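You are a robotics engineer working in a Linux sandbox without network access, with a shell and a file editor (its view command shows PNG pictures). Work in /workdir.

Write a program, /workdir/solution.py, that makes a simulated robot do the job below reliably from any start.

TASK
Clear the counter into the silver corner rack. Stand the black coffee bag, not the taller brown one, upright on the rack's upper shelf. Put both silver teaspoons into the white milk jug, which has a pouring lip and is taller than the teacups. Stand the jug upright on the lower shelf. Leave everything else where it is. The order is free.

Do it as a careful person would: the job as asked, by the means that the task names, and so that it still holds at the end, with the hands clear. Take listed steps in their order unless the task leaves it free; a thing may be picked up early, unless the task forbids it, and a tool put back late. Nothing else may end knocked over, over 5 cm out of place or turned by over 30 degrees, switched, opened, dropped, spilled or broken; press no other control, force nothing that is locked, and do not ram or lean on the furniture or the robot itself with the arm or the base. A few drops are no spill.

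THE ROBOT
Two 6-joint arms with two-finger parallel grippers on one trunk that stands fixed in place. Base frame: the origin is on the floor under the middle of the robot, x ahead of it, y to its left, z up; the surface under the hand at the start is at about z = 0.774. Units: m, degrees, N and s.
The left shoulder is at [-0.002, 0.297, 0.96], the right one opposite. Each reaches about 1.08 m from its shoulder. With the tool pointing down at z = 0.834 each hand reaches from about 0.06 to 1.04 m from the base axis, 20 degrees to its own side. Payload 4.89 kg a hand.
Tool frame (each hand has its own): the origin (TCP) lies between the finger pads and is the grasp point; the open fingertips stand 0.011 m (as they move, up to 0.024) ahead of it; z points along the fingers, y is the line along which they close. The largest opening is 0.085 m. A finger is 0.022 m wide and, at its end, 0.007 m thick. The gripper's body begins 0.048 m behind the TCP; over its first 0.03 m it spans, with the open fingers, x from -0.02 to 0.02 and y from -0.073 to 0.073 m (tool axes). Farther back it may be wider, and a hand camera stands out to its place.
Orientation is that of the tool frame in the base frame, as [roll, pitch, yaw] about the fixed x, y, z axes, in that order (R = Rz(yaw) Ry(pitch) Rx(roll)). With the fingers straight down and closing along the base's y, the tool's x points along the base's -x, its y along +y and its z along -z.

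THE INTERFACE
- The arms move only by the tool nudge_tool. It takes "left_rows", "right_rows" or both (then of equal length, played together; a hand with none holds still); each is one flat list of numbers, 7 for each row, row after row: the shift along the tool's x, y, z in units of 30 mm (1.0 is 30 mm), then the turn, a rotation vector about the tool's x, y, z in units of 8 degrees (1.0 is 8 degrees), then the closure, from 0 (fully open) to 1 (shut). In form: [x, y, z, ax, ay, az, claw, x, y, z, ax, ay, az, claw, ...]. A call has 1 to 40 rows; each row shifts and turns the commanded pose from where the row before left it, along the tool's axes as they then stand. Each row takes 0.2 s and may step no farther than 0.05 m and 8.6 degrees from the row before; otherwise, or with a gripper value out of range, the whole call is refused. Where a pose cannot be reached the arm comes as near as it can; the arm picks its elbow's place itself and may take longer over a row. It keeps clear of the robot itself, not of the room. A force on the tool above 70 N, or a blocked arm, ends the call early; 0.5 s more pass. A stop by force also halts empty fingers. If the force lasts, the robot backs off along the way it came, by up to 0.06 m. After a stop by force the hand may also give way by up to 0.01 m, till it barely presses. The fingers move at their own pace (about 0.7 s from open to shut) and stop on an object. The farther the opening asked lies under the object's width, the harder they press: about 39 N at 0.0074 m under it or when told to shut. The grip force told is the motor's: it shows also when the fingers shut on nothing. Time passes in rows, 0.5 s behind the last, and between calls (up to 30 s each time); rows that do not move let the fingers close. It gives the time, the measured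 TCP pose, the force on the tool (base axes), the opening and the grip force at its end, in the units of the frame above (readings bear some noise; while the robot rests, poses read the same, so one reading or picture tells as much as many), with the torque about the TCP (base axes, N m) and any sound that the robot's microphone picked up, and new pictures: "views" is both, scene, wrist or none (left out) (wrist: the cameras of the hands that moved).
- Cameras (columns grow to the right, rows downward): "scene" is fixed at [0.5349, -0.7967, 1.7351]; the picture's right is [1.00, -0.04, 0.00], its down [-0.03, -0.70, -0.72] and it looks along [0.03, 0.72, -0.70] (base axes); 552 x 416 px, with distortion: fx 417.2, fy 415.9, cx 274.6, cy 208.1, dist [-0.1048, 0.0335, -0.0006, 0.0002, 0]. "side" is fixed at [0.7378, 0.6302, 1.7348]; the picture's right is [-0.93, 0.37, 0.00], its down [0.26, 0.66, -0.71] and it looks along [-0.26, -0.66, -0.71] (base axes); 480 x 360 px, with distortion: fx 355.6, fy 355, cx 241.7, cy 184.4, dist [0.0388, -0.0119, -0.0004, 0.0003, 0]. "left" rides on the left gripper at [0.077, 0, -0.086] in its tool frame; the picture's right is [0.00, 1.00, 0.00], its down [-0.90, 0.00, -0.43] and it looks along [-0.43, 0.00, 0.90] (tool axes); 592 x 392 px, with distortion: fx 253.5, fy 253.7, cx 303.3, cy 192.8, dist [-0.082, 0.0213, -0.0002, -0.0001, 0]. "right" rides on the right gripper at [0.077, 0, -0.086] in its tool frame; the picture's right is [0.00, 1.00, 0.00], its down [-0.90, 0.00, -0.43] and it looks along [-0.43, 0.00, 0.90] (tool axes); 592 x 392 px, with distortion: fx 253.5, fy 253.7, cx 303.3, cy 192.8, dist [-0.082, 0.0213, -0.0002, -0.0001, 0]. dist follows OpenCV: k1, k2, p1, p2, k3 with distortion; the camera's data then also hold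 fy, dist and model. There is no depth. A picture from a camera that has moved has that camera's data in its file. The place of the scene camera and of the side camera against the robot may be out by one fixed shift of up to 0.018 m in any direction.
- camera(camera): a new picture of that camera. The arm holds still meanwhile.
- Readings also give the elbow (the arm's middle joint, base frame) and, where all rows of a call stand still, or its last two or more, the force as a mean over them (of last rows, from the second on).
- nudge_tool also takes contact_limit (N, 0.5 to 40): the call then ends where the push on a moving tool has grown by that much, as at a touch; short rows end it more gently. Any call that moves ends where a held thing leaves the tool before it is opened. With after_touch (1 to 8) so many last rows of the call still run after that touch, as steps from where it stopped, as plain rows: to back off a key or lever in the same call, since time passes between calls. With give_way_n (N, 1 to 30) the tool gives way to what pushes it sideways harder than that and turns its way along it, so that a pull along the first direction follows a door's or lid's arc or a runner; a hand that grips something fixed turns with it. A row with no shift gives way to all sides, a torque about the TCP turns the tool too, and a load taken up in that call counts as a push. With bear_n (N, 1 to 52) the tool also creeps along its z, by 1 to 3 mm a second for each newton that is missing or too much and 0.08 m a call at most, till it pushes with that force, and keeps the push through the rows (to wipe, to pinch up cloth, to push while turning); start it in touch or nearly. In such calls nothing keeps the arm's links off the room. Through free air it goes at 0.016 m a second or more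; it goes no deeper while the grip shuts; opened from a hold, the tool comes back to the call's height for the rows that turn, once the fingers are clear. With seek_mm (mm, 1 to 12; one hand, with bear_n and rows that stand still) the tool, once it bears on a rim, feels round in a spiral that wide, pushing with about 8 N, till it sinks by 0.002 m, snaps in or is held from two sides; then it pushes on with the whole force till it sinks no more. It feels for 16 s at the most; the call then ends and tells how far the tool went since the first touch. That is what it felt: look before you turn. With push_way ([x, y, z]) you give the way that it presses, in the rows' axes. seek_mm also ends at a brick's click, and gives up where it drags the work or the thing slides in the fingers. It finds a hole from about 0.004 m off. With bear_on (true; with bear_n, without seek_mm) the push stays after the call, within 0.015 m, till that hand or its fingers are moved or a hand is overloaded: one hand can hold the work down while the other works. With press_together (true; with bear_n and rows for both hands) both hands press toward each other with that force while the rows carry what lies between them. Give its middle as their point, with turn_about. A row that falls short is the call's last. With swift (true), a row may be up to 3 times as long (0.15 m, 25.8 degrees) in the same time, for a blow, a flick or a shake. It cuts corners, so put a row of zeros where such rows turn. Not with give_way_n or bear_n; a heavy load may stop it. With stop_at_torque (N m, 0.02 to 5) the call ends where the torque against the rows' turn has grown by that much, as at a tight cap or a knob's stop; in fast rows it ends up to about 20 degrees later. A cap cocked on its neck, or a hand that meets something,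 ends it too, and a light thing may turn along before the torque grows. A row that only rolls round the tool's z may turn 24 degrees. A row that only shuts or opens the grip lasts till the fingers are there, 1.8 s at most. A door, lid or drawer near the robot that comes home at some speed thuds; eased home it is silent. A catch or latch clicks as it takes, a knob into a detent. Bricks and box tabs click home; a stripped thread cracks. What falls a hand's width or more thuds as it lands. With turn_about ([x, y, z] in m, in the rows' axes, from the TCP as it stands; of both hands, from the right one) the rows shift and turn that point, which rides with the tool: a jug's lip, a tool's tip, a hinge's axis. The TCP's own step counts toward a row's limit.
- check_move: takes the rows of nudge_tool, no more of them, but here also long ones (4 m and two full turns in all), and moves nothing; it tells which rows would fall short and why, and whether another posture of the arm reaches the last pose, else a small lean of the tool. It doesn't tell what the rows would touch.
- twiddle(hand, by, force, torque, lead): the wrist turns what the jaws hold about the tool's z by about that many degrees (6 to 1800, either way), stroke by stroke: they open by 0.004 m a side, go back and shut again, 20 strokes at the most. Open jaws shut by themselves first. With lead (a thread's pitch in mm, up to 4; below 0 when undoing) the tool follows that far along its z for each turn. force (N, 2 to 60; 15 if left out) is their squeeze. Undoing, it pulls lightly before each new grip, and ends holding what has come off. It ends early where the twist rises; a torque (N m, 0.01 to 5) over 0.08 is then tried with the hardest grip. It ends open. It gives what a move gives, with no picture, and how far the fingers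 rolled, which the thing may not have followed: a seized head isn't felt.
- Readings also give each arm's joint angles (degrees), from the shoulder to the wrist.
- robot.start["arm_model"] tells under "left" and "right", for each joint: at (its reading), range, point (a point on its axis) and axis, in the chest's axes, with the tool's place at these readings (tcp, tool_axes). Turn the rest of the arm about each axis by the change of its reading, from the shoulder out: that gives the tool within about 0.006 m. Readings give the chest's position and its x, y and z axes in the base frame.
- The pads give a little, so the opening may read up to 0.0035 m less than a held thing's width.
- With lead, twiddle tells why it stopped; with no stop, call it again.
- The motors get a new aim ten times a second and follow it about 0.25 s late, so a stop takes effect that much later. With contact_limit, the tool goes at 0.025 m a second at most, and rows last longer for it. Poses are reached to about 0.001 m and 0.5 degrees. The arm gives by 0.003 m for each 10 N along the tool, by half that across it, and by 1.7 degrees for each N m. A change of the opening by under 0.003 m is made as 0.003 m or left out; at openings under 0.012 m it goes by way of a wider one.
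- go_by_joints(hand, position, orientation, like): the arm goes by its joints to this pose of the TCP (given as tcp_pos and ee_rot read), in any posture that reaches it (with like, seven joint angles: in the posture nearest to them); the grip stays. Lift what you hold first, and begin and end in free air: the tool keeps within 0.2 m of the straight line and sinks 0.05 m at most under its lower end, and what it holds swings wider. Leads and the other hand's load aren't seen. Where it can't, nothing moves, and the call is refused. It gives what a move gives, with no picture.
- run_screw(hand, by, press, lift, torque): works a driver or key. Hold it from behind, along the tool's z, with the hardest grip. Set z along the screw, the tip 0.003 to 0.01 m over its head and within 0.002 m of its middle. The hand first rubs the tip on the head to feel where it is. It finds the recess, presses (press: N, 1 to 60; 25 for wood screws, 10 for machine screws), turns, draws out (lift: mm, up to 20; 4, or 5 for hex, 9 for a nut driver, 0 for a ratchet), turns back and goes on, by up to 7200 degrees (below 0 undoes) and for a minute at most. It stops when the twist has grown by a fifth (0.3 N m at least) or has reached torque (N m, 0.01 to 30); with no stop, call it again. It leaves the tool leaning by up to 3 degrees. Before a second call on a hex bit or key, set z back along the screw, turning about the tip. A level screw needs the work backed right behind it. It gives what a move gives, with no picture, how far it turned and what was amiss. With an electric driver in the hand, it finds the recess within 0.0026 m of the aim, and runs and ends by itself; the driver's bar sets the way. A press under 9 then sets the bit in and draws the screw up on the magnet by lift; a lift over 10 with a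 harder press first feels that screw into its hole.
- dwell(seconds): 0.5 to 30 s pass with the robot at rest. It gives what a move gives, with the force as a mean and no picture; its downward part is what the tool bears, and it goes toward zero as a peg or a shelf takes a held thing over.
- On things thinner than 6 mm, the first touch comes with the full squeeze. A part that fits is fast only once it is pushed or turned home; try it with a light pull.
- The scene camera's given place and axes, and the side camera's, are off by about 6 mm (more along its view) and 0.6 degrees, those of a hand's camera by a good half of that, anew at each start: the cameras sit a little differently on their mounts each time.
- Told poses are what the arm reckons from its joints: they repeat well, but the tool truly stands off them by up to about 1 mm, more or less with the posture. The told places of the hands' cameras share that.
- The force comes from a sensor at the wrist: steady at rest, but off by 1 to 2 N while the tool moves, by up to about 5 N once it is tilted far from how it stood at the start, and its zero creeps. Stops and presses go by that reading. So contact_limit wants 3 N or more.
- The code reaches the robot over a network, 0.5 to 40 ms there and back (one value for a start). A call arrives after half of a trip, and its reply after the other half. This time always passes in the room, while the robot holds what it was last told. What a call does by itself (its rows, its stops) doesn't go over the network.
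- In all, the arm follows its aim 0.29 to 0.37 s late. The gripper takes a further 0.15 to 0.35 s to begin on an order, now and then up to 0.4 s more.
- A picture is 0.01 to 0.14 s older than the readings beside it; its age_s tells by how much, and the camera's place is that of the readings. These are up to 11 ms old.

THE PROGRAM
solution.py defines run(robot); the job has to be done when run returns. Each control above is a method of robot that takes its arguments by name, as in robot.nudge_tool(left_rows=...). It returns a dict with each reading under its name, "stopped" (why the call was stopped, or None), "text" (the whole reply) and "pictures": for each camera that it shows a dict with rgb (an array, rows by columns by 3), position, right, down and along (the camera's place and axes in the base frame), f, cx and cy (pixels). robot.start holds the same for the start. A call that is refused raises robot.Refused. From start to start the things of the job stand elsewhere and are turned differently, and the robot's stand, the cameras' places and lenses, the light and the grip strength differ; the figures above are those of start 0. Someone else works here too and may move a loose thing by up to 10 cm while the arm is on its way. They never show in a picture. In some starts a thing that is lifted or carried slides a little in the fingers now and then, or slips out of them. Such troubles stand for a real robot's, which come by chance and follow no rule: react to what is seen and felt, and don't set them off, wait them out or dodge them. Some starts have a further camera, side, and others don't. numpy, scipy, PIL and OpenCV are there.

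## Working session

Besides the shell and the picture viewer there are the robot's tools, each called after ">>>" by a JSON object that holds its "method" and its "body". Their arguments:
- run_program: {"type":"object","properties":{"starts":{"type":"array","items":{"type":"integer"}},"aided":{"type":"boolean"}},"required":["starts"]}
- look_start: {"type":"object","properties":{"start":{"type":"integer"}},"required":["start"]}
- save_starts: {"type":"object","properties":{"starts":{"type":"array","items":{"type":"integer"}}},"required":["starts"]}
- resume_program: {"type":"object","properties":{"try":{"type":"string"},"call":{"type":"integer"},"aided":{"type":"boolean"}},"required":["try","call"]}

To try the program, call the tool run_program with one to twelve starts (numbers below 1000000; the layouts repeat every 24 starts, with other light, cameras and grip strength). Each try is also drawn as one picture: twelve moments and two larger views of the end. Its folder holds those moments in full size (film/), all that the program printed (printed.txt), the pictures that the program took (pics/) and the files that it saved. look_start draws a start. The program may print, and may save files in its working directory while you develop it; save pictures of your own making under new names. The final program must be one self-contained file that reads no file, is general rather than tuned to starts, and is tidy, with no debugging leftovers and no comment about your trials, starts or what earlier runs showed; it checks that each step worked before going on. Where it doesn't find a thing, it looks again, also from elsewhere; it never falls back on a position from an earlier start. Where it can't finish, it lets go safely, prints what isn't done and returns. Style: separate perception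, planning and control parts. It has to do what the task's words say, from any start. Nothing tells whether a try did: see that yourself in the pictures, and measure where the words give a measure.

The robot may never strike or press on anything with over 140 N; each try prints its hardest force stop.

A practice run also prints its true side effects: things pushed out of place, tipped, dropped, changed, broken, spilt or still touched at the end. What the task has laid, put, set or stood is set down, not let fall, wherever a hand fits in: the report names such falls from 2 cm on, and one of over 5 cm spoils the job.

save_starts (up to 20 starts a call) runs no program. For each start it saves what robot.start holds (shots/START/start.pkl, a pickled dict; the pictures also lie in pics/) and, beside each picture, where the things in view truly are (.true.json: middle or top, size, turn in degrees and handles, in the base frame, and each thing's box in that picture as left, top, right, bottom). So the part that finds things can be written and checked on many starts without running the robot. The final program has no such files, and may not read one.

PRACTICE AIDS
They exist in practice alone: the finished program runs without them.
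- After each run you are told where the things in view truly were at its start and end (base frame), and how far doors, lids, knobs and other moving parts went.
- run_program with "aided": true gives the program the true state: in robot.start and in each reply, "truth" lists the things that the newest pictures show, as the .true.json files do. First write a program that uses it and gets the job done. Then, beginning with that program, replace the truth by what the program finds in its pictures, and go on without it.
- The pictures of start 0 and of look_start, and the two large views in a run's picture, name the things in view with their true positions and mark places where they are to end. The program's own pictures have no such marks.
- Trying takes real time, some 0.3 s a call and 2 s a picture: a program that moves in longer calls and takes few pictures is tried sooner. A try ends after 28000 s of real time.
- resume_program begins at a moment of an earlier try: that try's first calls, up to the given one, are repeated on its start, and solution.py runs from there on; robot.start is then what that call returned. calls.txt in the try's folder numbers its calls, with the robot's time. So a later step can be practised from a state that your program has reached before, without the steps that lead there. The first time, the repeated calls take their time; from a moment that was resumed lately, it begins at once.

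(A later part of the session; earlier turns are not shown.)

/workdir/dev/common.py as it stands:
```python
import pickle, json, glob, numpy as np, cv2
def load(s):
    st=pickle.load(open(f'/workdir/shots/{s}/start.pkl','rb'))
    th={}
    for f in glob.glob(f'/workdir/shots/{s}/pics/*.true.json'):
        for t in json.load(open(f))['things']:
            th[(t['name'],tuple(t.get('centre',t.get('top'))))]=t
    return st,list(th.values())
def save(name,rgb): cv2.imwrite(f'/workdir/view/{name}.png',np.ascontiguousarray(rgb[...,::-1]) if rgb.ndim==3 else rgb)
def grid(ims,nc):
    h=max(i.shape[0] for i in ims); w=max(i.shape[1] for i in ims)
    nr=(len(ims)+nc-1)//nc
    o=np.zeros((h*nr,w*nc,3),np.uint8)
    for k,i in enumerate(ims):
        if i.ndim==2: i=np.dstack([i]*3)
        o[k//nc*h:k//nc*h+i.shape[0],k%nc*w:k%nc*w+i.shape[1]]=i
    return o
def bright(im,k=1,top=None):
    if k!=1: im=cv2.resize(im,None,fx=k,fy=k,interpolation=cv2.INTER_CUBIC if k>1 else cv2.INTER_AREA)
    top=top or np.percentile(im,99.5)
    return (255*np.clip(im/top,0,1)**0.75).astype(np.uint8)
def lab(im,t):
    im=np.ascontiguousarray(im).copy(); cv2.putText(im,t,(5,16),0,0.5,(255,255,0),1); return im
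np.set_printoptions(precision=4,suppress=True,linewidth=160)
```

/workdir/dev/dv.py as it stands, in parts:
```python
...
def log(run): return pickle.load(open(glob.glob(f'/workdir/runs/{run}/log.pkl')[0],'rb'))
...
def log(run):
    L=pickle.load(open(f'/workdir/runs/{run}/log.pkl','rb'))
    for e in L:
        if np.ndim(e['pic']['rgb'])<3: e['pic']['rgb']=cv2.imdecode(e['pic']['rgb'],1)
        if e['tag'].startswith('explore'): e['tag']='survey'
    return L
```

View /workdir/runs/009_start0/film.png

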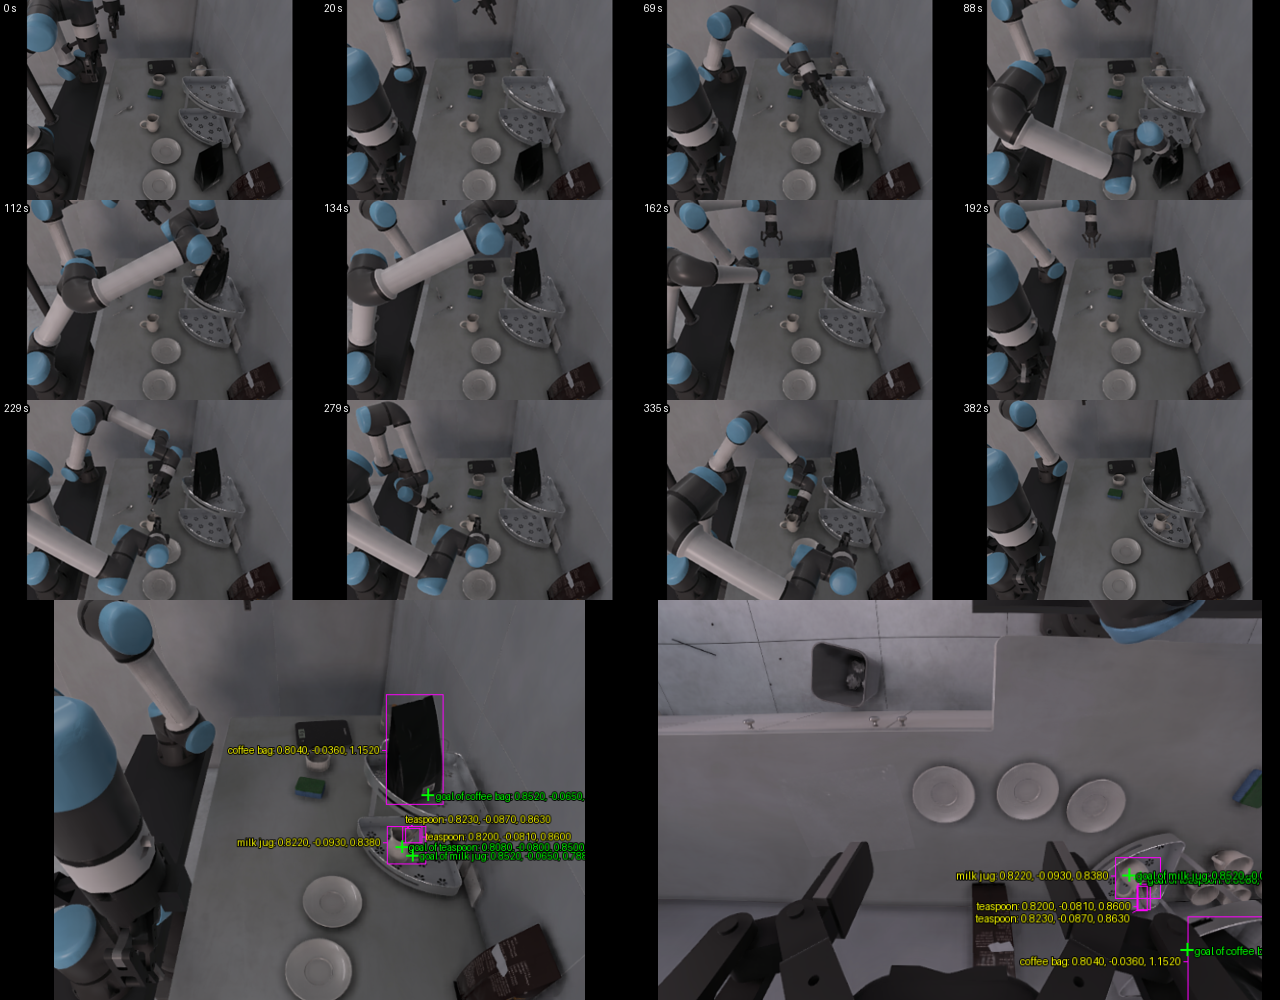

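>>> {"method": "run_program", "body": {"starts": [2,3,5,6,7,8,9,10,11,12,13,14], "aided": true}}

```text
start 2: the program did not end by itself; ended at 88 s after 37 calls; force stops 0; side effects: none; picture: runs/010_start2/film.png
truly, at the start (base frame, m): coffee bag middle [0.864, -0.322, 0.894], turned -80.0 degrees; corner rack upper shelf top [0.918, 0.123, 1.042], turned -92.0 degrees; teaspoon middle [0.339, 0.056, 0.785], turned 150.0 degrees; milk jug middle [0.6, 0.27, 0.828], turned -159.0 degrees; teaspoon middle [0.334, 0.278, 0.785], turned 100.0 degrees; corner rack lower shelf top [0.918, 0.123, 0.792], turned -92.0 degrees
truly, at the end (base frame, m): coffee bag middle [0.864, -0.322, 0.894], turned -80.0 degrees; corner rack upper shelf top [0.918, 0.123, 1.042], turned -92.0 degrees; teaspoon middle [0.339, 0.056, 0.785], turned 150.0 degrees; milk jug middle [0.6, 0.27, 0.828], turned -159.0 degrees; teaspoon middle [0.334, 0.278, 0.785], turned 100.0 degrees; corner rack lower shelf top [0.918, 0.123, 0.792], turned -92.0 degrees; coffee bag middle [0.991, -0.315, 0.917], turned -92.0 degrees; saucer middle [0.623, -0.219, 0.789], turned -52.0 degrees; saucer middle [0.671, -0.031, 0.789], turned -92.0 degrees; corner rack middle [0.895, 0.102, 0.954], turned -92.0 degrees; saucer middle [0.627, -0.433, 0.789], turned -12.0 degrees
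black coffee bag: it is not where it was expected

start 3: the program did not end by itself; ended at 167 s after 61 calls; force stops 0; side effects: coffee bag black was dropped, not set down; coffee bag was let fall 5 cm into its place; picture: runs/010_start3/film.png
truly, at the start (base frame, m): coffee bag middle [0.821, -0.385, 0.888], turned 131.0 degrees; corner rack upper shelf top [0.89, -0.121, 1.036], turned -94.0 degrees; teaspoon middle [0.434, -0.046, 0.779], turned 151.0 degrees; milk jug middle [0.639, -0.021, 0.822], turned -94.0 degrees; teaspoon middle [0.405, 0.069, 0.779], turned 14.0 degrees; corner rack lower shelf top [0.89, -0.121, 0.786], turned -94.0 degrees
truly, at the end (base frame, m): coffee bag middle [0.844, -0.192, 1.217]; corner rack upper shelf top [0.89, -0.121, 1.036], turned -94.0 degrees; teaspoon middle [0.434, -0.046, 0.779], turned 151.0 degrees; milk jug middle [0.639, -0.021, 0.822], turned -94.0 degrees; teaspoon middle [0.405, 0.069, 0.779], turned 14.0 degrees; corner rack lower shelf top [0.89, -0.121, 0.786], turned -94.0 degrees; corner rack middle [0.866, -0.141, 0.948], turned -94.0 degrees
black coffee bag: it is not where it was expected

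start 5: the program ran to its end; ended at 471 s after 185 calls; force stops 0; side effects: none; picture: runs/010_start5/film.png
truly, at the start (base frame, m): coffee bag middle [0.819, -0.393, 0.889], turned -64.0 degrees; corner rack upper shelf top [0.899, -0.107, 1.037], turned -95.0 degrees; teaspoon middle [0.37, -0.098, 0.781], turned 60.0 degrees; milk jug middle [0.517, -0.043, 0.823], turned -159.0 degrees; teaspoon middle [0.488, 0.248, 0.781], turned 178.0 degrees; corner rack lower shelf top [0.899, -0.107, 0.787], turned -95.0 degrees
truly, at the end (base frame, m): coffee bag middle [0.866, -0.082, 1.151]; corner rack upper shelf top [0.899, -0.107, 1.037], turned -94.0 degrees; teaspoon middle [0.842, -0.126, 0.862], turned 20.0 degrees; milk jug middle [0.873, -0.133, 0.837], turned -36.0 degrees; teaspoon middle [0.846, -0.117, 0.859], turned 8.0 degrees; corner rack lower shelf top [0.899, -0.107, 0.787], turned -94.0 degrees
truly, parts that move: kitchen scale tare button slides from 0 (shut) to 2 (open) mm: -0 at the start, -0 to -0 on the way, -0 at the end
Done: the black coffee bag on the upper shelf.
Done: the first teaspoon in the jug.
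Done: the second teaspoon in the jug.
Done: the jug on the lower shelf.

start 6: the program ran to its end; ended at 361 s after 139 calls; force stops 0; side effects: none; picture: runs/010_start6/film.png
truly, at the start (base frame, m): coffee bag middle [0.833, -0.299, 0.881], turned 7.0 degrees; corner rack upper shelf top [0.853, 0.032, 1.029], turned -86.0 degrees; teaspoon middle [0.365, -0.139, 0.773], turned -155.0 degrees; milk jug middle [0.525, 0.043, 0.815], turned -15.0 degrees; teaspoon middle [0.366, 0.34, 0.773], turned 144.0 degrees; corner rack lower shelf top [0.853, 0.032, 0.779], turned -86.0 degrees
truly, at the end (base frame, m): coffee bag middle [0.835, 0.051, 1.143]; corner rack upper shelf top [0.853, 0.032, 1.029], turned -86.0 degrees; teaspoon middle [0.503, 0.032, 0.838], turned 64.0 degrees; milk jug middle [0.522, 0.039, 0.815], turned -20.0 degrees; teaspoon middle [0.495, 0.033, 0.84], turned 55.0 degrees; corner rack lower shelf top [0.853, 0.032, 0.779], turned -86.0 degrees; sponge middle [0.537, 0.297, 0.782], turned -11.0 degrees; saucer middle [0.621, -0.146, 0.776], turned -86.0 degrees; ramekin middle [0.557, 0.439, 0.788], turned -86.0 degrees; teacup middle [0.771, 0.318, 0.796], turned -101.0 degrees; corner rack middle [0.832, 0.009, 0.941], turned -86.0 degrees
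truly, parts that move: kitchen scale tare button slides from 0 (shut) to 2 (open) mm: -0 at the start, -0 to -0 on the way, -0 at the end
Done: the black coffee bag on the upper shelf.
Done: the first teaspoon in the jug.
Done: the second teaspoon in the jug.
milk jug: there is no way to its place
milk jug: there is no way to its place
milk jug: there is no way to its place
milk jug: there is no way to its place
milk jug: there is no way to its place
milk jug: there is no way to its place
milk jug: there is no way to its place
milk jug: there is no way to its place
milk jug: there is no way to its place
milk jug: there is no way to its place
milk jug: there is no way to its place
milk jug: there is no way to its place
Not done: the jug on the lower shelf (there is no way to its place).

start 7: the program did not end by itself; ended at 39 s after 26 calls; force stops 0; side effects: none; picture: runs/010_start7/film.png
truly, at the start (base frame, m): coffee bag middle [0.822, -0.268, 0.896], turned 163.0 degrees; corner rack upper shelf top [0.85, -0.021, 1.043], turned -92.0 degrees; teaspoon middle [0.384, -0.17, 0.787], turned -98.0 degrees; milk jug middle [0.571, 0.023, 0.83], turned 59.0 degrees; teaspoon middle [0.361, 0.075, 0.787], turned -127.0 degrees; corner rack lower shelf top [0.85, -0.021, 0.793], turned -92.0 degrees
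truly, at the end (base frame, m): coffee bag middle [0.822, -0.268, 0.896], turned 163.0 degrees; corner rack upper shelf top [0.85, -0.021, 1.043], turned -92.0 degrees; teaspoon middle [0.384, -0.17, 0.787], turned -98.0 degrees; milk jug middle [0.571, 0.023, 0.83], turned 59.0 degrees; teaspoon middle [0.361, 0.075, 0.787], turned -127.0 degrees; corner rack lower shelf top [0.85, -0.021, 0.793], turned -92.0 degrees

start 8: the simulator could not run this start; take another

start 9: the program did not end by itself; ended at 91 s after 41 calls; force stops 0; side effects: coffee bag black is still touched; picture: runs/010_start9/film.png
truly, at the start (base frame, m): coffee bag middle [0.804, -0.339, 0.891], turned 93.0 degrees; corner rack upper shelf top [0.833, -0.039, 1.039], turned -92.0 degrees; teaspoon middle [0.254, -0.25, 0.783], turned -149.0 degrees; milk jug middle [0.495, -0.035, 0.825], turned 169.0 degrees; teaspoon middle [0.288, 0.085, 0.783], turned -92.0 degrees; corner rack lower shelf top [0.833, -0.039, 0.789], turned -92.0 degrees
truly, at the end (base frame, m): coffee bag middle [0.789, -0.338, 0.889]; corner rack upper shelf top [0.833, -0.039, 1.039], turned -92.0 degrees; teaspoon middle [0.254, -0.25, 0.783], turned -149.0 degrees; milk jug middle [0.495, -0.035, 0.825], turned 169.0 degrees; teaspoon middle [0.288, 0.085, 0.783], turned -92.0 degrees; corner rack lower shelf top [0.833, -0.039, 0.789], turned -92.0 degrees; coffee bag middle [0.904, -0.477, 0.914], turned -92.0 degrees; saucer middle [0.536, -0.379, 0.786], turned -52.0 degrees; saucer middle [0.584, -0.193, 0.786], turned -92.0 degrees; corner rack middle [0.809, -0.06, 0.951], turned -92.0 degrees

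start 10: the simulator could not run this start; take another

start 11: the program ran to its end; ended at 372 s after 141 calls; force stops 0; side effects: none; picture: runs/010_start11/film.png
truly, at the start (base frame, m): coffee bag middle [0.936, -0.311, 0.899], turned 54.0 degrees; corner rack upper shelf top [0.889, -0.056, 1.046], turned -92.0 degrees; teaspoon middle [0.366, -0.136, 0.79], turned -170.0 degrees; milk jug middle [0.631, 0.041, 0.833], turned -21.0 degrees; teaspoon middle [0.466, 0.332, 0.79], turned 149.0 degrees; corner rack lower shelf top [0.889, -0.056, 0.796], turned -92.0 degrees
truly, at the end (base frame, m): coffee bag middle [0.872, -0.037, 1.16]; corner rack upper shelf top [0.889, -0.056, 1.046], turned -92.0 degrees; teaspoon middle [0.857, -0.082, 0.869], turned 118.0 degrees; milk jug middle [0.865, -0.063, 0.846], turned 28.0 degrees; teaspoon middle [0.853, -0.088, 0.871], turned 109.0 degrees; corner rack lower shelf top [0.889, -0.056, 0.796], turned -92.0 degrees
truly, parts that move: kitchen scale tare button slides from 0 (shut) to 2 (open) mm: -0 at the start, -0 to -0 on the way, -0 at the end
Done: the black coffee bag on the upper shelf.
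Done: the first teaspoon in the jug.
Done: the second teaspoon in the jug.
Done: the jug on the lower shelf.

start 12: the program did not end by itself; ended at 38 s after 27 calls; force stops 0; side effects: none; picture: runs/010_start12/film.png
truly, at the start (base frame, m): coffee bag middle [0.925, -0.092, 0.896], turned 56.0 degrees; corner rack upper shelf top [0.905, 0.16, 1.043], turned -87.0 degrees; teaspoon middle [0.34, 0.113, 0.787], turned 38.0 degrees; milk jug middle [0.657, 0.262, 0.83], turned 136.0 degrees; teaspoon middle [0.356, 0.292, 0.787], turned 114.0 degrees; corner rack lower shelf top [0.905, 0.16, 0.793], turned -87.0 degrees
truly, at the end (base frame, m): coffee bag middle [0.925, -0.092, 0.896], turned 56.0 degrees; corner rack upper shelf top [0.905, 0.16, 1.043], turned -87.0 degrees; teaspoon middle [0.34, 0.113, 0.787], turned 38.0 degrees; milk jug middle [0.657, 0.262, 0.83], turned 136.0 degrees; teaspoon middle [0.356, 0.292, 0.787], turned 114.0 degrees; corner rack lower shelf top [0.905, 0.16, 0.793], turned -87.0 degrees

start 13: the program did not end by itself; ended at 156 s after 55 calls; force stops 0; side effects: coffee bag black tipped; picture: runs/010_start13/film.png
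truly, at the start (base frame, m): coffee bag middle [0.949, -0.295, 0.882], turned 59.0 degrees; corner rack upper shelf top [0.885, -0.047, 1.03], turned -91.0 degrees; teaspoon middle [0.311, -0.098, 0.773], turned 10.0 degrees; milk jug middle [0.569, 0.033, 0.816], turned 92.0 degrees; teaspoon middle [0.435, 0.402, 0.773], turned 131.0 degrees; corner rack lower shelf top [0.885, -0.047, 0.78], turned -91.0 degrees
truly, at the end (base frame, m): coffee bag middle [0.807, -0.125, 1.101]; corner rack upper shelf top [0.885, -0.047, 1.03], turned -91.0 degrees; teaspoon middle [0.311, -0.098, 0.773], turned 10.0 degrees; milk jug middle [0.569, 0.033, 0.816], turned 92.0 degrees; teaspoon middle [0.435, 0.402, 0.773], turned 131.0 degrees; corner rack lower shelf top [0.885, -0.047, 0.78], turned -91.0 degrees; corner rack middle [0.862, -0.069, 0.942], turned -91.0 degrees
black coffee bag: stopped in row 1 (right hand): the held thing left the tool; the commanded pose is now the measured one

start 14: the program ran to its end; ended at 456 s after 180 calls; force stops 0; side effects: none; picture: runs/010_start14/film.png
truly, at the start (base frame, m): coffee bag middle [0.816, -0.322, 0.893], turned -176.0 degrees; corner rack upper shelf top [0.851, -0.08, 1.04], turned -91.0 degrees; teaspoon middle [0.285, 0.045, 0.784], turned -136.0 degrees; milk jug middle [0.59, 0.049, 0.827], turned -15.0 degrees; teaspoon middle [0.429, 0.326, 0.784], turned 60.0 degrees; corner rack lower shelf top [0.851, -0.08, 0.79], turned -91.0 degrees
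truly, at the end (base frame, m): coffee bag middle [0.849, -0.085, 1.154]; corner rack upper shelf top [0.851, -0.08, 1.04], turned -91.0 degrees; teaspoon middle [0.834, -0.115, 0.865], turned 146.0 degrees; milk jug middle [0.847, -0.102, 0.84], turned -10.0 degrees; teaspoon middle [0.847, -0.095, 0.865], turned -169.0 degrees; corner rack lower shelf top [0.851, -0.08, 0.79], turned -91.0 degrees
truly, parts that move: kitchen scale tare button slides from 0 (shut) to 2 (open) mm: -0 at the start, -0 to -0 on the way, -0 at the end
Done: the black coffee bag on the upper shelf.
Done: the first teaspoon in the jug.
Done: the second teaspoon in the jug.
Done: the jug on the lower shelf.
```

```bash
cd /workdir; for s in 2 3 7 9 12 13; do echo "--- $s"; ls runs/010_start$s; tail -n 4 runs/010_start$s/trace.txt; tail -n 3 runs/010_start$s/printed.txt; tail -n 2 runs/010_start$s/calls.txt | cut -c1-200; done; ls runs | tail -n 14; free -m; dmesg 2>/dev/null | tail -5; cat /sys/fs/cgroup/memory.events 2>/dev/null; cat /sys/fs/cgroup/memory.max /sys/fs/cgroup/memory.peak
```

```text
--- 2
calls.txt
film
film.png
pics
printed.txt
solution.py
trace.txt
78s/207    #12 track_bag 0.49/1.0 moved 3 true-seen [-1.  1.  0.] yaw -2 tilt 0/0
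84s/212    #13 track_bag 0.50/1.0 moved 3 true-seen [-1.  2.  0.] yaw -2 tilt 0/0
86s/214    #14 track_bag 0.43/0.9 moved 15 true-seen [13. -1.  0.] yaw -3 tilt 0/0
86s/214   TROUBLE it is not where it was expected in take
black coffee bag: it is not where it was expected
36 86.0 s camera
37 87.9 s nudge_tool
--- 3
calls.txt
film
film.png
pics
printed.txt
solution.py
trace.txt
157s/1113      weigh 1.2 z 1.2465 open 0.0016
160s/1125    down dz 1.7 open 0.0019
167s/1153    #18 track_bag 0.01/0.9 moved 17 true-seen [20. 59. 65.] yaw -2 tilt None/0 top 0.308
167s/1153   TROUBLE it is not where it was expected in inspect
black coffee bag: it is not where it was expected
60 166.9 s nudge_tool
61 167.1 s camera
--- 7
calls.txt
film
film.png
pics
printed.txt
solution.py
trace.txt
39s/90    #11 find_jugs ['0.56/8.4 [0.563 0.007 0.781] 60']
39s/108    #11 find_spoons ['0.80/6.5 [ 0.385 -0.167  0.78 ] -95', '0.70/7.6 [0.363 0.079 0.78 ] -125']
39s/108 rack [ 0.85  -0.022  0.78 ] -2.2 wall 0.14
39s/120 == black coffee bag
25 35.5 s camera
26 38.7 s nudge_tool
--- 9
calls.txt
film
film.png
pics
printed.txt
solution.py
trace.txt
81s/180    #15 track_bag 0.62/0.8 moved 1 true-seen [-0.  2. -1.] yaw -0 tilt 0/0
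83s/182    #16 track_bag 0.64/0.7 moved 2 true-seen [-0.  1. -1.] yaw -0 tilt 0/0
84s/183      weigh -0.7 z 0.9730 open 0.064
86s/191   delivery (array([ 0.811, -0.04 ,  1.04 ]), 28, 3)
40 86.5 s nudge_tool
41 91.2 s nudge_tool
--- 12
calls.txt
film
film.png
pics
printed.txt
solution.py
trace.txt
38s/114    #11 find_jugs ['0.59/6.6 [0.672 0.25  0.779] 137']
38s/128    #11 find_spoons ['0.83/6.2 [0.344 0.115 0.778] 39', '0.81/3.6 [0.356 0.291 0.778] 112']
38s/128 rack [0.905 0.159 0.778] 2.2 wall 0.144
38s/137 == black coffee bag
26 34.8 s camera
27 37.9 s nudge_tool
--- 13
calls.txt
film
film.png
pics
printed.txt
solution.py
trace.txt
116s/476      weigh -1.1 z 1.2918 open 0.0012
118s/669      weigh -1.3 z 1.2892 open 0.0012
149s/941      stop stopped in row 1 (right hand): the held thing left the tool; the commanded pose is now the [-0.3, -1.1, 2.5] 0.0
149s/941   TROUBLE stopped in row 1 (right hand): the held thing left the tool; the commanded pose is now the measured  in set_down
black coffee bag: stopped in row 1 (right hand): the held thing left the tool; the commanded pose is now the measured one
54 151.0 s nudge_tool
55 155.8 s nudge_tool
009_start0
009_start4
010_start10
010_start11
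010_start12
010_start13
010_start14
010_start2
010_start3
010_start5
010_start6
010_start7
010_start8
010_start9
               total        used        free      shared  buff/cache   available
Mem:            3984         355        3495          13         353        3628
Swap:              0           0           0cat: /sys/fs/cgroup/memory.max: No such file or directory
cat: /sys/fs/cgroup/memory.peak: No such file or directory
```

```bash
cd /workdir/dev && cat fake.py | head -50; cat parts/32_cameras.py | sed -n 45,108p; ls -la ../runs/010_start8 ../runs/010_start7/pics | head -20; stat -c '%w %y %n' ../runs/010_*/solution.py ../runs/010_*/trace.txt | cut -c12-19,47-56,70-
```

```text
"""kinematic stand-in for quick syntax/logic checks"""
import sys,importlib.util
from dv import *
class Fake:
    class Refused(Exception): pass
    def __init__(s,n):
        s.start,s.th=load(n); s.start['truth']=s.th; s.r=dict(s.start); s.r['stopped']=None
        s.K={h:Kinematics(h,s.start['arm_model'][h],shift(*s.start['chest position'])) for h in HANDS}
        s.T={h:make_pose(Rotation.from_euler('xyz',s.start[h+'_ee_rot'],degrees=True).as_matrix(),s.start[h+'_tcp_pos']) for h in HANDS}
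    def camera(s,camera): return dict(pictures=s.start['pictures'],truth=s.th)
    def nudge_tool(s,**k):
        for h in HANDS:
            if h+'_rows' not in k: continue
            for r in np.reshape(k[h+'_rows'],(-1,7)):
                assert norm(r[:3])*.03<=.05 and norm(r[3:6])*8<=8.6,r
                s.T[h]=s.T[h]@twist(np.r_[r[:3]*.03,r[3:6]*8]); s.r['time']+=.2
            s.r[h+'_tcp_pos']=s.T[h][:3,3].round(4).tolist(); s.r[h+'_ee_rot']=Rotation.from_matrix(s.T[h][:3,:3]).as_euler('xyz',degrees=True)
            s.r[h+'_joint angles']=np.insert(s.K[h].inverse(s.T[h]),2,0); s.r[h+'_opening']=max(.008,.085*(1-r[6]))
        return dict(s.r)
if __name__=='__main__':
    sp=importlib.util.spec_from_file_location('sol','/workdir/solution.py'); m=importlib.util.module_from_spec(sp); sys.modules['sol']=m; sp.loader.exec_module(m)
    import os; os.chdir('/tmp'); m.run(Fake(int(sys.argv[1])))
    patch = blur(np.log(patch + 0.2), 0.002 / step)
    variance = cv2.blur(patch ** 2, flower.shape) - cv2.blur(patch, flower.shape) ** 2
    return cv2.filter2D(patch, -1, flower) / np.sqrt(np.maximum(variance, 0) + 0.02 ** 2)


def spot_rack(view):
    """The rack's most likely pose by the pattern of flowers in one view."""
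    step = 0.004
    places = lattice(np.arange(0.2, 1.4, step), span(1.0, step), [ROUGH_COUNTER_HEIGHT + SHELF_HEIGHTS["lower"]])[:, :, 0]
    match = flower_match(sample(view.grey, view.project(places), 1.0), step) * view.sees(places)
    match = cv2.dilate(np.clip(match - 0.4, 0, 1), disc(1))
    border = 40
    padded, (rows, columns) = np.pad(match, border), match.shape
    best_score, best_pose = -1.0, None
    for yaw in range(0, 360, 3):
        cells = np.round(FLOWERS @ turn("z", yaw)[:2, :2].T / step).astype(int) + border
        votes = sum(padded[i:i + rows, j:j + columns] for i, j in cells)
        if votes.max() > best_score:
            x, y, _ = places.reshape(-1, 3)[votes.argmax()]
            best_score, best_pose = votes.max(), shift(x, y, ROUGH_COUNTER_HEIGHT) @ turn("z", yaw)
    return best_pose


def sight_flowers(view, rack, reach):
    """The lower shelf's flowers that show near where this rack pose puts them, and their pixels."""
    step, points, pixels = 0.001, [], []
    around = lattice(*[span(reach + 0.023, step)] * 2, [0.0])[:, :, 0]
    near = norm(around, axis=-1) <= reach
    for flower in np.c_[FLOWERS, np.full(len(FLOWERS), SHELF_HEIGHTS["lower"])]:
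        places = view.project(apply(rack, flower + around))
        match = flower_match(sample(view.grey, places, 1.0), step) * near
        if match.max() > 0.72 and sample(view.clear, places).min() > 0.99:
            points.append(flower)
            pixels.append(np.average(places.reshape(-1, 2), 0, np.clip(match - match.max() + 0.05, 0, 1).ravel()))
    return np.reshape(points, (-1, 3)), np.reshape(pixels, (-1, 2))


def fit_rack(views, rack, height_spread):
    """Refine the rack's pose; also gives how many flower sightings agree with it."""
    start, agreeing = rack, 0
    for reach in (0.02, 0.008):
        sightings = [(view, *sight_flowers(view, rack, reach)) for view in views]

        def moved(values):
            return start @ shift(*values[:3] / 1000) @ turn("z", values[3])

        def misses(values):
            pixels = [view.project(apply(moved(values), points)) - seen for view, points, seen in sightings]
            return np.r_[np.vstack(pixels).ravel(), values[2] / 1000 / height_spread]

        fit = least_squares(misses, np.zeros(4), loss="soft_l1", f_scale=0.5)
        rack, agreeing = moved(fit.x), int((norm(fit.fun[:-1].reshape(-1, 2), axis=1) < 1.5).sum())
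    return rack, agreeing


def find_rack(views):
    """The rack's pose, which also gives the counter's height, or None."""
    guesses = []
    for guess in map(spot_rack, views):
        if all(gap(guess, other)[0] > 0.015 for other in guesses):
            guesses.append(guess)
    rack, agreeing = max((fit_rack(views, guess, 0.02) for guess in guesses), key=lambda fit: fit[1])
    return rack if agreeing >= 10 else None

../runs/010_start7/pics:
total 5036
drwxr-xr-x 2 agent agent   4096 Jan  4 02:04 .
drwxr-xr-x 4 agent agent   4096 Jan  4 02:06 ..
-rw-r--r-- 1 agent agent    276 Jan  1  1970 000_left.json
-rw-r--r-- 1 agent agent 353183 Jan  1  1970 000_left.png
-rw-r--r-- 1 agent agent    277 Jan  1  1970 000_right.json
-rw-r--r-- 1 agent agent 279274 Jan  1  1970 000_right.png
-rw-r--r-- 1 agent agent    274 Jan  1  1970 000_scene.json
-rw-r--r-- 1 agent agent 349888 Jan  1  1970 000_scene.png
-rw-r--r-- 1 agent agent    277 Jan  1  1970 000_side.json
-rw-r--r-- 1 agent agent 258486 Jan  1  1970 000_side.png
-rw-r--r-- 1 agent agent    276 Jan  1  1970 001_left.json
-rw-r--r-- 1 agent agent 353900 Jan  1  1970 001_left.png
-rw-r--r-- 1 agent agent    275 Jan  1  1970 002_right.json
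-rw-r--r-- 1 agent agent 279243 Jan  1  1970 002_right.png
-rw-r--r-- 1 agent agent    272 Jan  1  1970 007_left.json
-rw-r--r-- 1 agent agent 351451 Jan  1  1970 007_left.png
-rw-r--r-- 1 agent agent    271 Jan  1  1970 009_left.json
-rw-r--r-- 1 agent agent 350141 Jan  1  1970 009_left.png
02:04:20 02:04:20.00 ../runs/010_start10/solution.py
02:04:56 02:04:56.00 ../runs/010_start11/solution.py
02:04:38 02:04:38.00 ../runs/010_start12/solution.py
02:04:56 02:04:56.00 ../runs/010_start13/solution.py
02:04:34 02:04:34.00 ../runs/010_start14/solution.py
02:04:38 02:04:38.00 ../runs/010_start2/solution.py
02:04:56 02:04:56.00 ../runs/010_start3/solution.py
02:04:20 02:04:20.00 ../runs/010_start5/solution.py
02:04:37 02:04:37.00 ../runs/010_start6/solution.py
02:04:19 02:04:19.00 ../runs/010_start7/solution.py
02:04:52 02:04:52.00 ../runs/010_start8/solution.py
02:04:20 02:04:20.00 ../runs/010_start9/solution.py
02:04:21 02:12:57.00 ../runs/010_start10/trace.txt
02:04:58 02:26:47.00 ../runs/010_start11/trace.txt
02:04:38 02:06:55.00 ../runs/010_start12/trace.txt
02:04:57 02:20:38.00 ../runs/010_start13/trace.txt
02:04:35 02:29:27.00 ../runs/010_start14/trace.txt
02:04:38 02:08:12.00 ../runs/010_start2/trace.txt
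02:04:57 02:24:10.00 ../runs/010_start3/trace.txt
02:04:21 02:30:44.00 ../runs/010_start5/trace.txt
02:04:38 02:26:05.00 ../runs/010_start6/trace.txt
02:04:21 02:06:21.00 ../runs/010_start7/trace.txt
02:04:53 02:12:56.00 ../runs/010_start8/trace.txt
02:04:21 02:07:32.00 ../runs/010_start9/trace.txt
```

```bash
cd /workdir && for s in 3 13 8 10 5 6 11 14; do echo "--- $s"; awk '/== black/{p=1} /== teasp/{p=0} p' runs/010_start$s/trace.txt | grep -v '==' | sed -E 's/^([0-9]+)s\/[0-9]+ +/\1 /; s/true-seen //; s/open //' | awk '/weigh/{printf "w%s@%s/%s ", $3,substr($5,3),substr($6,4); next} /track_bag/{if(n++<4)next} {print}' | cut -c1-330; done
```

```text
--- 3
39 plan right 4.8 [-0.5    0.    -0.866]
86 #16 track_bag 0.46/0.7 moved 9 [ 2. 10. -3.] yaw -7 tilt None/0 top 0.226
w0.2@9681/645 89 delivery (array([ 0.853, -0.119,  1.036]), -155, 3)
142 #17 held 0.47/0.9 [ 8. -0.  5.  1. -2.  0.] [ 0. -4. -4.] yaw -5 tilt None/2 top 0.233
w4.4@3178/016 w4.0@2573/032 w4.6@2549/011 w2.7@2526/016 w2.1@2494/016 w1.2@2465/016 160 down dz 1.7 0.0019
167 #18 track_bag 0.01/0.9 moved 17 [20. 59. 65.] yaw -2 tilt None/0 top 0.308
167 TROUBLE it is not where it was expected in inspect
--- 13
41 plan right 2.9 [ 0.707 -0.171 -0.686]
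88 #16 track_bag 0.65/0.9 moved 1 [ 1.  1. -2.] yaw -0 tilt 0/0
w-1.9@9730/64 92 delivery (array([ 0.883, -0.049,  1.032]), 44, 3)
110 #17 held 0.62/0.9 [-28.  -8.  20.   0.   4.   1.] [ 0. -8. -4.] yaw 178 tilt None/4 top 0.240
w-0.4@3228/016 w-1.1@2918/012 w-1.3@2892/012 149 stop stopped in row 1 (right hand): the held thing left the tool; the commanded pose is now the [-0.3, -1.1, 2.5] 0.0
149 TROUBLE stopped in row 1 (right hand): the held thing left the tool; the commanded pose is now the measured  in set_down
--- 8
--- 10
39 plan right 3.9 [ 0.643 -0.185 -0.743]
79 #16 track_bag 0.61/0.5 moved 3 [ 1. 24. -4.] yaw -0 tilt None/0 top 0.227
w-0.8@9720/643 82 delivery (array([0.86 , 0.005, 1.034]), 46, 3)
98 #17 held 0.71/0.8 [21.  8. 24.  0.  9. -0.] [ 2. -8. -2.] yaw -17 tilt None/9 top 0.244
w1.0@3222/014 w1.2@2915/007 w1.6@2890/014 w0.8@2849/014 w0.9@2827/007 w0.7@2802/007 w-0.2@2769/007 w0.1@2737/007 w-0.0@2708/014 w-0.3@2681/014 126 down dz -8.6 0.0014
132 #18 track_bag 0.07/1.0 moved 16 [ 8. 32. -3.] yaw 13 tilt None/0 top 0.226
132 TROUBLE it is not where it was expected in inspect
--- 5
40 plan right 5.5 [ 0.5  -0.21 -0.84]
83 #16 track_bag 0.59/0.8 moved 1 [-1. -1. -1.] yaw -7 tilt 0/0
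w-0.6@9704/645 87 delivery (array([ 0.861, -0.104,  1.038]), 40, 4)
114 #17 held 0.50/0.9 [-0.  1.  0.  1.  7. -2.] [  6. -12.  -9.] yaw 6 tilt None/7 top 0.232
w1.8@3195/015 w1.5@2539/012 w2.0@2508/015 w1.5@2481/024 w2.1@2451/012 w1.4@2421/015 w1.2@2390/015 w1.5@2364/015 w1.6@2332/036 w0.4@2302/024 w-0.2@2281/027 176 down dz -13.7 0.0015
182 #18 track_bag 0.56/0.9 moved 21 [-2. 17. -3.] yaw 5 tilt None/0 top 0.227
--- 6
42 plan right 2.7 [ 0.707  0.    -0.707]
90 #16 track_bag 0.56/0.9 moved 3 [-2. 15. -1.] yaw 0 tilt None/0 top 0.231
w0.3@9698/645 94 delivery (array([0.851, 0.033, 1.029]), 33, 3)
110 #17 held 0.65/0.9 [24.  0. 23. -1. -2.  0.] [ 1. -7. -2.] yaw 177 tilt None/2 top 0.237
w3.1@3199/012 w3.1@2835/012 w2.8@2806/012 w2.9@2777/012 w2.6@2748/012 w2.5@2722/012 w1.3@2689/012 w0.9@2660/015 162 down dz -5.2 0.0015
169 #18 track_bag 0.50/1.0 moved 11 [-4. 13. -2.] yaw 5 tilt None/0 top 0.228
--- 11
40 plan right 2.9 [ 0.766  0.    -0.643]
85 #16 track_bag 0.74/0.9 moved 1 [ 0.  1. -2.] yaw 0 tilt 0/0
w-1.4@9932/644 88 delivery (array([ 0.886, -0.055,  1.049]), 28, 3)
105 #17 held 0.73/0.9 [ 1. -0.  7. -1.  5. -3.] [ 1. -5. -4.] yaw -3 tilt None/5 top 0.239
w0.6@3430/012 w0.1@2833/012 w-2.9@2808/016 147 down dz 12.7 0.0016
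153 #18 track_bag 0.70/0.9 moved 12 [-1. 11. -5.] yaw 1 tilt None/0 top 0.226
--- 14
41 plan right 2.1 [-0.643  0.    -0.766]
86 #16 track_bag 0.62/0.9 moved 7 [-2. -5. -1.] yaw -6 tilt 0/0
w-0.2@9793/64 90 delivery (array([ 0.849, -0.08 ,  1.041]), -152, 3)
105 #17 held 0.48/0.9 [ 1. -0.  0.  1. -3. -1.] [ 1. -3. -5.] yaw 176 tilt None/3 top 0.236
w3.0@3292/016 w2.3@2623/016 w2.3@2589/012 w2.2@2562/016 w1.8@2539/012 w0.9@2508/012 w0.5@2478/016 156 down dz -1.5 0.0016
164 #18 track_bag 0.48/0.8 moved 9 [-2. 13. -3.] yaw -13 tilt None/0 top 0.226
```

```bash
cd /workdir/dev && cat > sheet.py <<'E'
"""sheet.py run:i,j run:k ... [-k scale] [-c cols]: logged pictures side by side"""
import sys
from dv import *
a=sys.argv[1:]; k=1; c=2
if '-k' in a: i=a.index('-k'); k=float(a[i+1]); del a[i:i+2]
if '-c' in a: i=a.index('-c'); c=int(a[i+1]); del a[i:i+2]
ims=[]
for s in a:
    run,ids=s.split(':'); n,st=run.split('_'); L=log(f'{int(n):03d}_start{st}')
    ims+=[lab(bright(L[int(i)]['pic']['rgb'],k),f"{run} #{i} {L[int(i)]['tag']}") for i in ids.split(',')]
save('sheet',grid(ims,c))
E
python3 - <<'E'
from common import *
import os
for s in (3,13): print(sorted(f for f in os.listdir(f'/workdir/runs/010_start{s}/pics') if f.endswith('png'))[-5:], sorted(os.listdir(f'/workdir/runs/010_start{s}/film')))
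def rd(p): return cv2.imread(p)[...,::-1]
ims=[]
for s in (3,13):
    P=sorted(glob.glob(f'/workdir/runs/010_start{s}/pics/*.png'))[-3:]
    ims+=[lab(bright(rd(p),.8),p[-25:]) for p in P]
save('a',grid(ims,3))
E
```

```text
['041_left.png', '043_left.png', '046_left.png', '058_left.png', '075_left.png'] ['00_0s.png', '01_7s.png', '02_20s.png', '03_28s.png', '04_36s.png', '05_79s.png', '06_86s.png', '07_103s.png', '08_111s.png', '09_142s.png', '10_160s.png', '11_167s.png']
['041_left.png', '043_left.png', '046_left.png', '048_left.png', '059_left.png'] ['00_0s.png', '01_7s.png', '02_20s.png', '03_28s.png', '04_37s.png', '05_81s.png', '06_86s.png', '07_97s.png', '08_103s.png', '09_110s.png', '10_149s.png', '11_156s.png']
```

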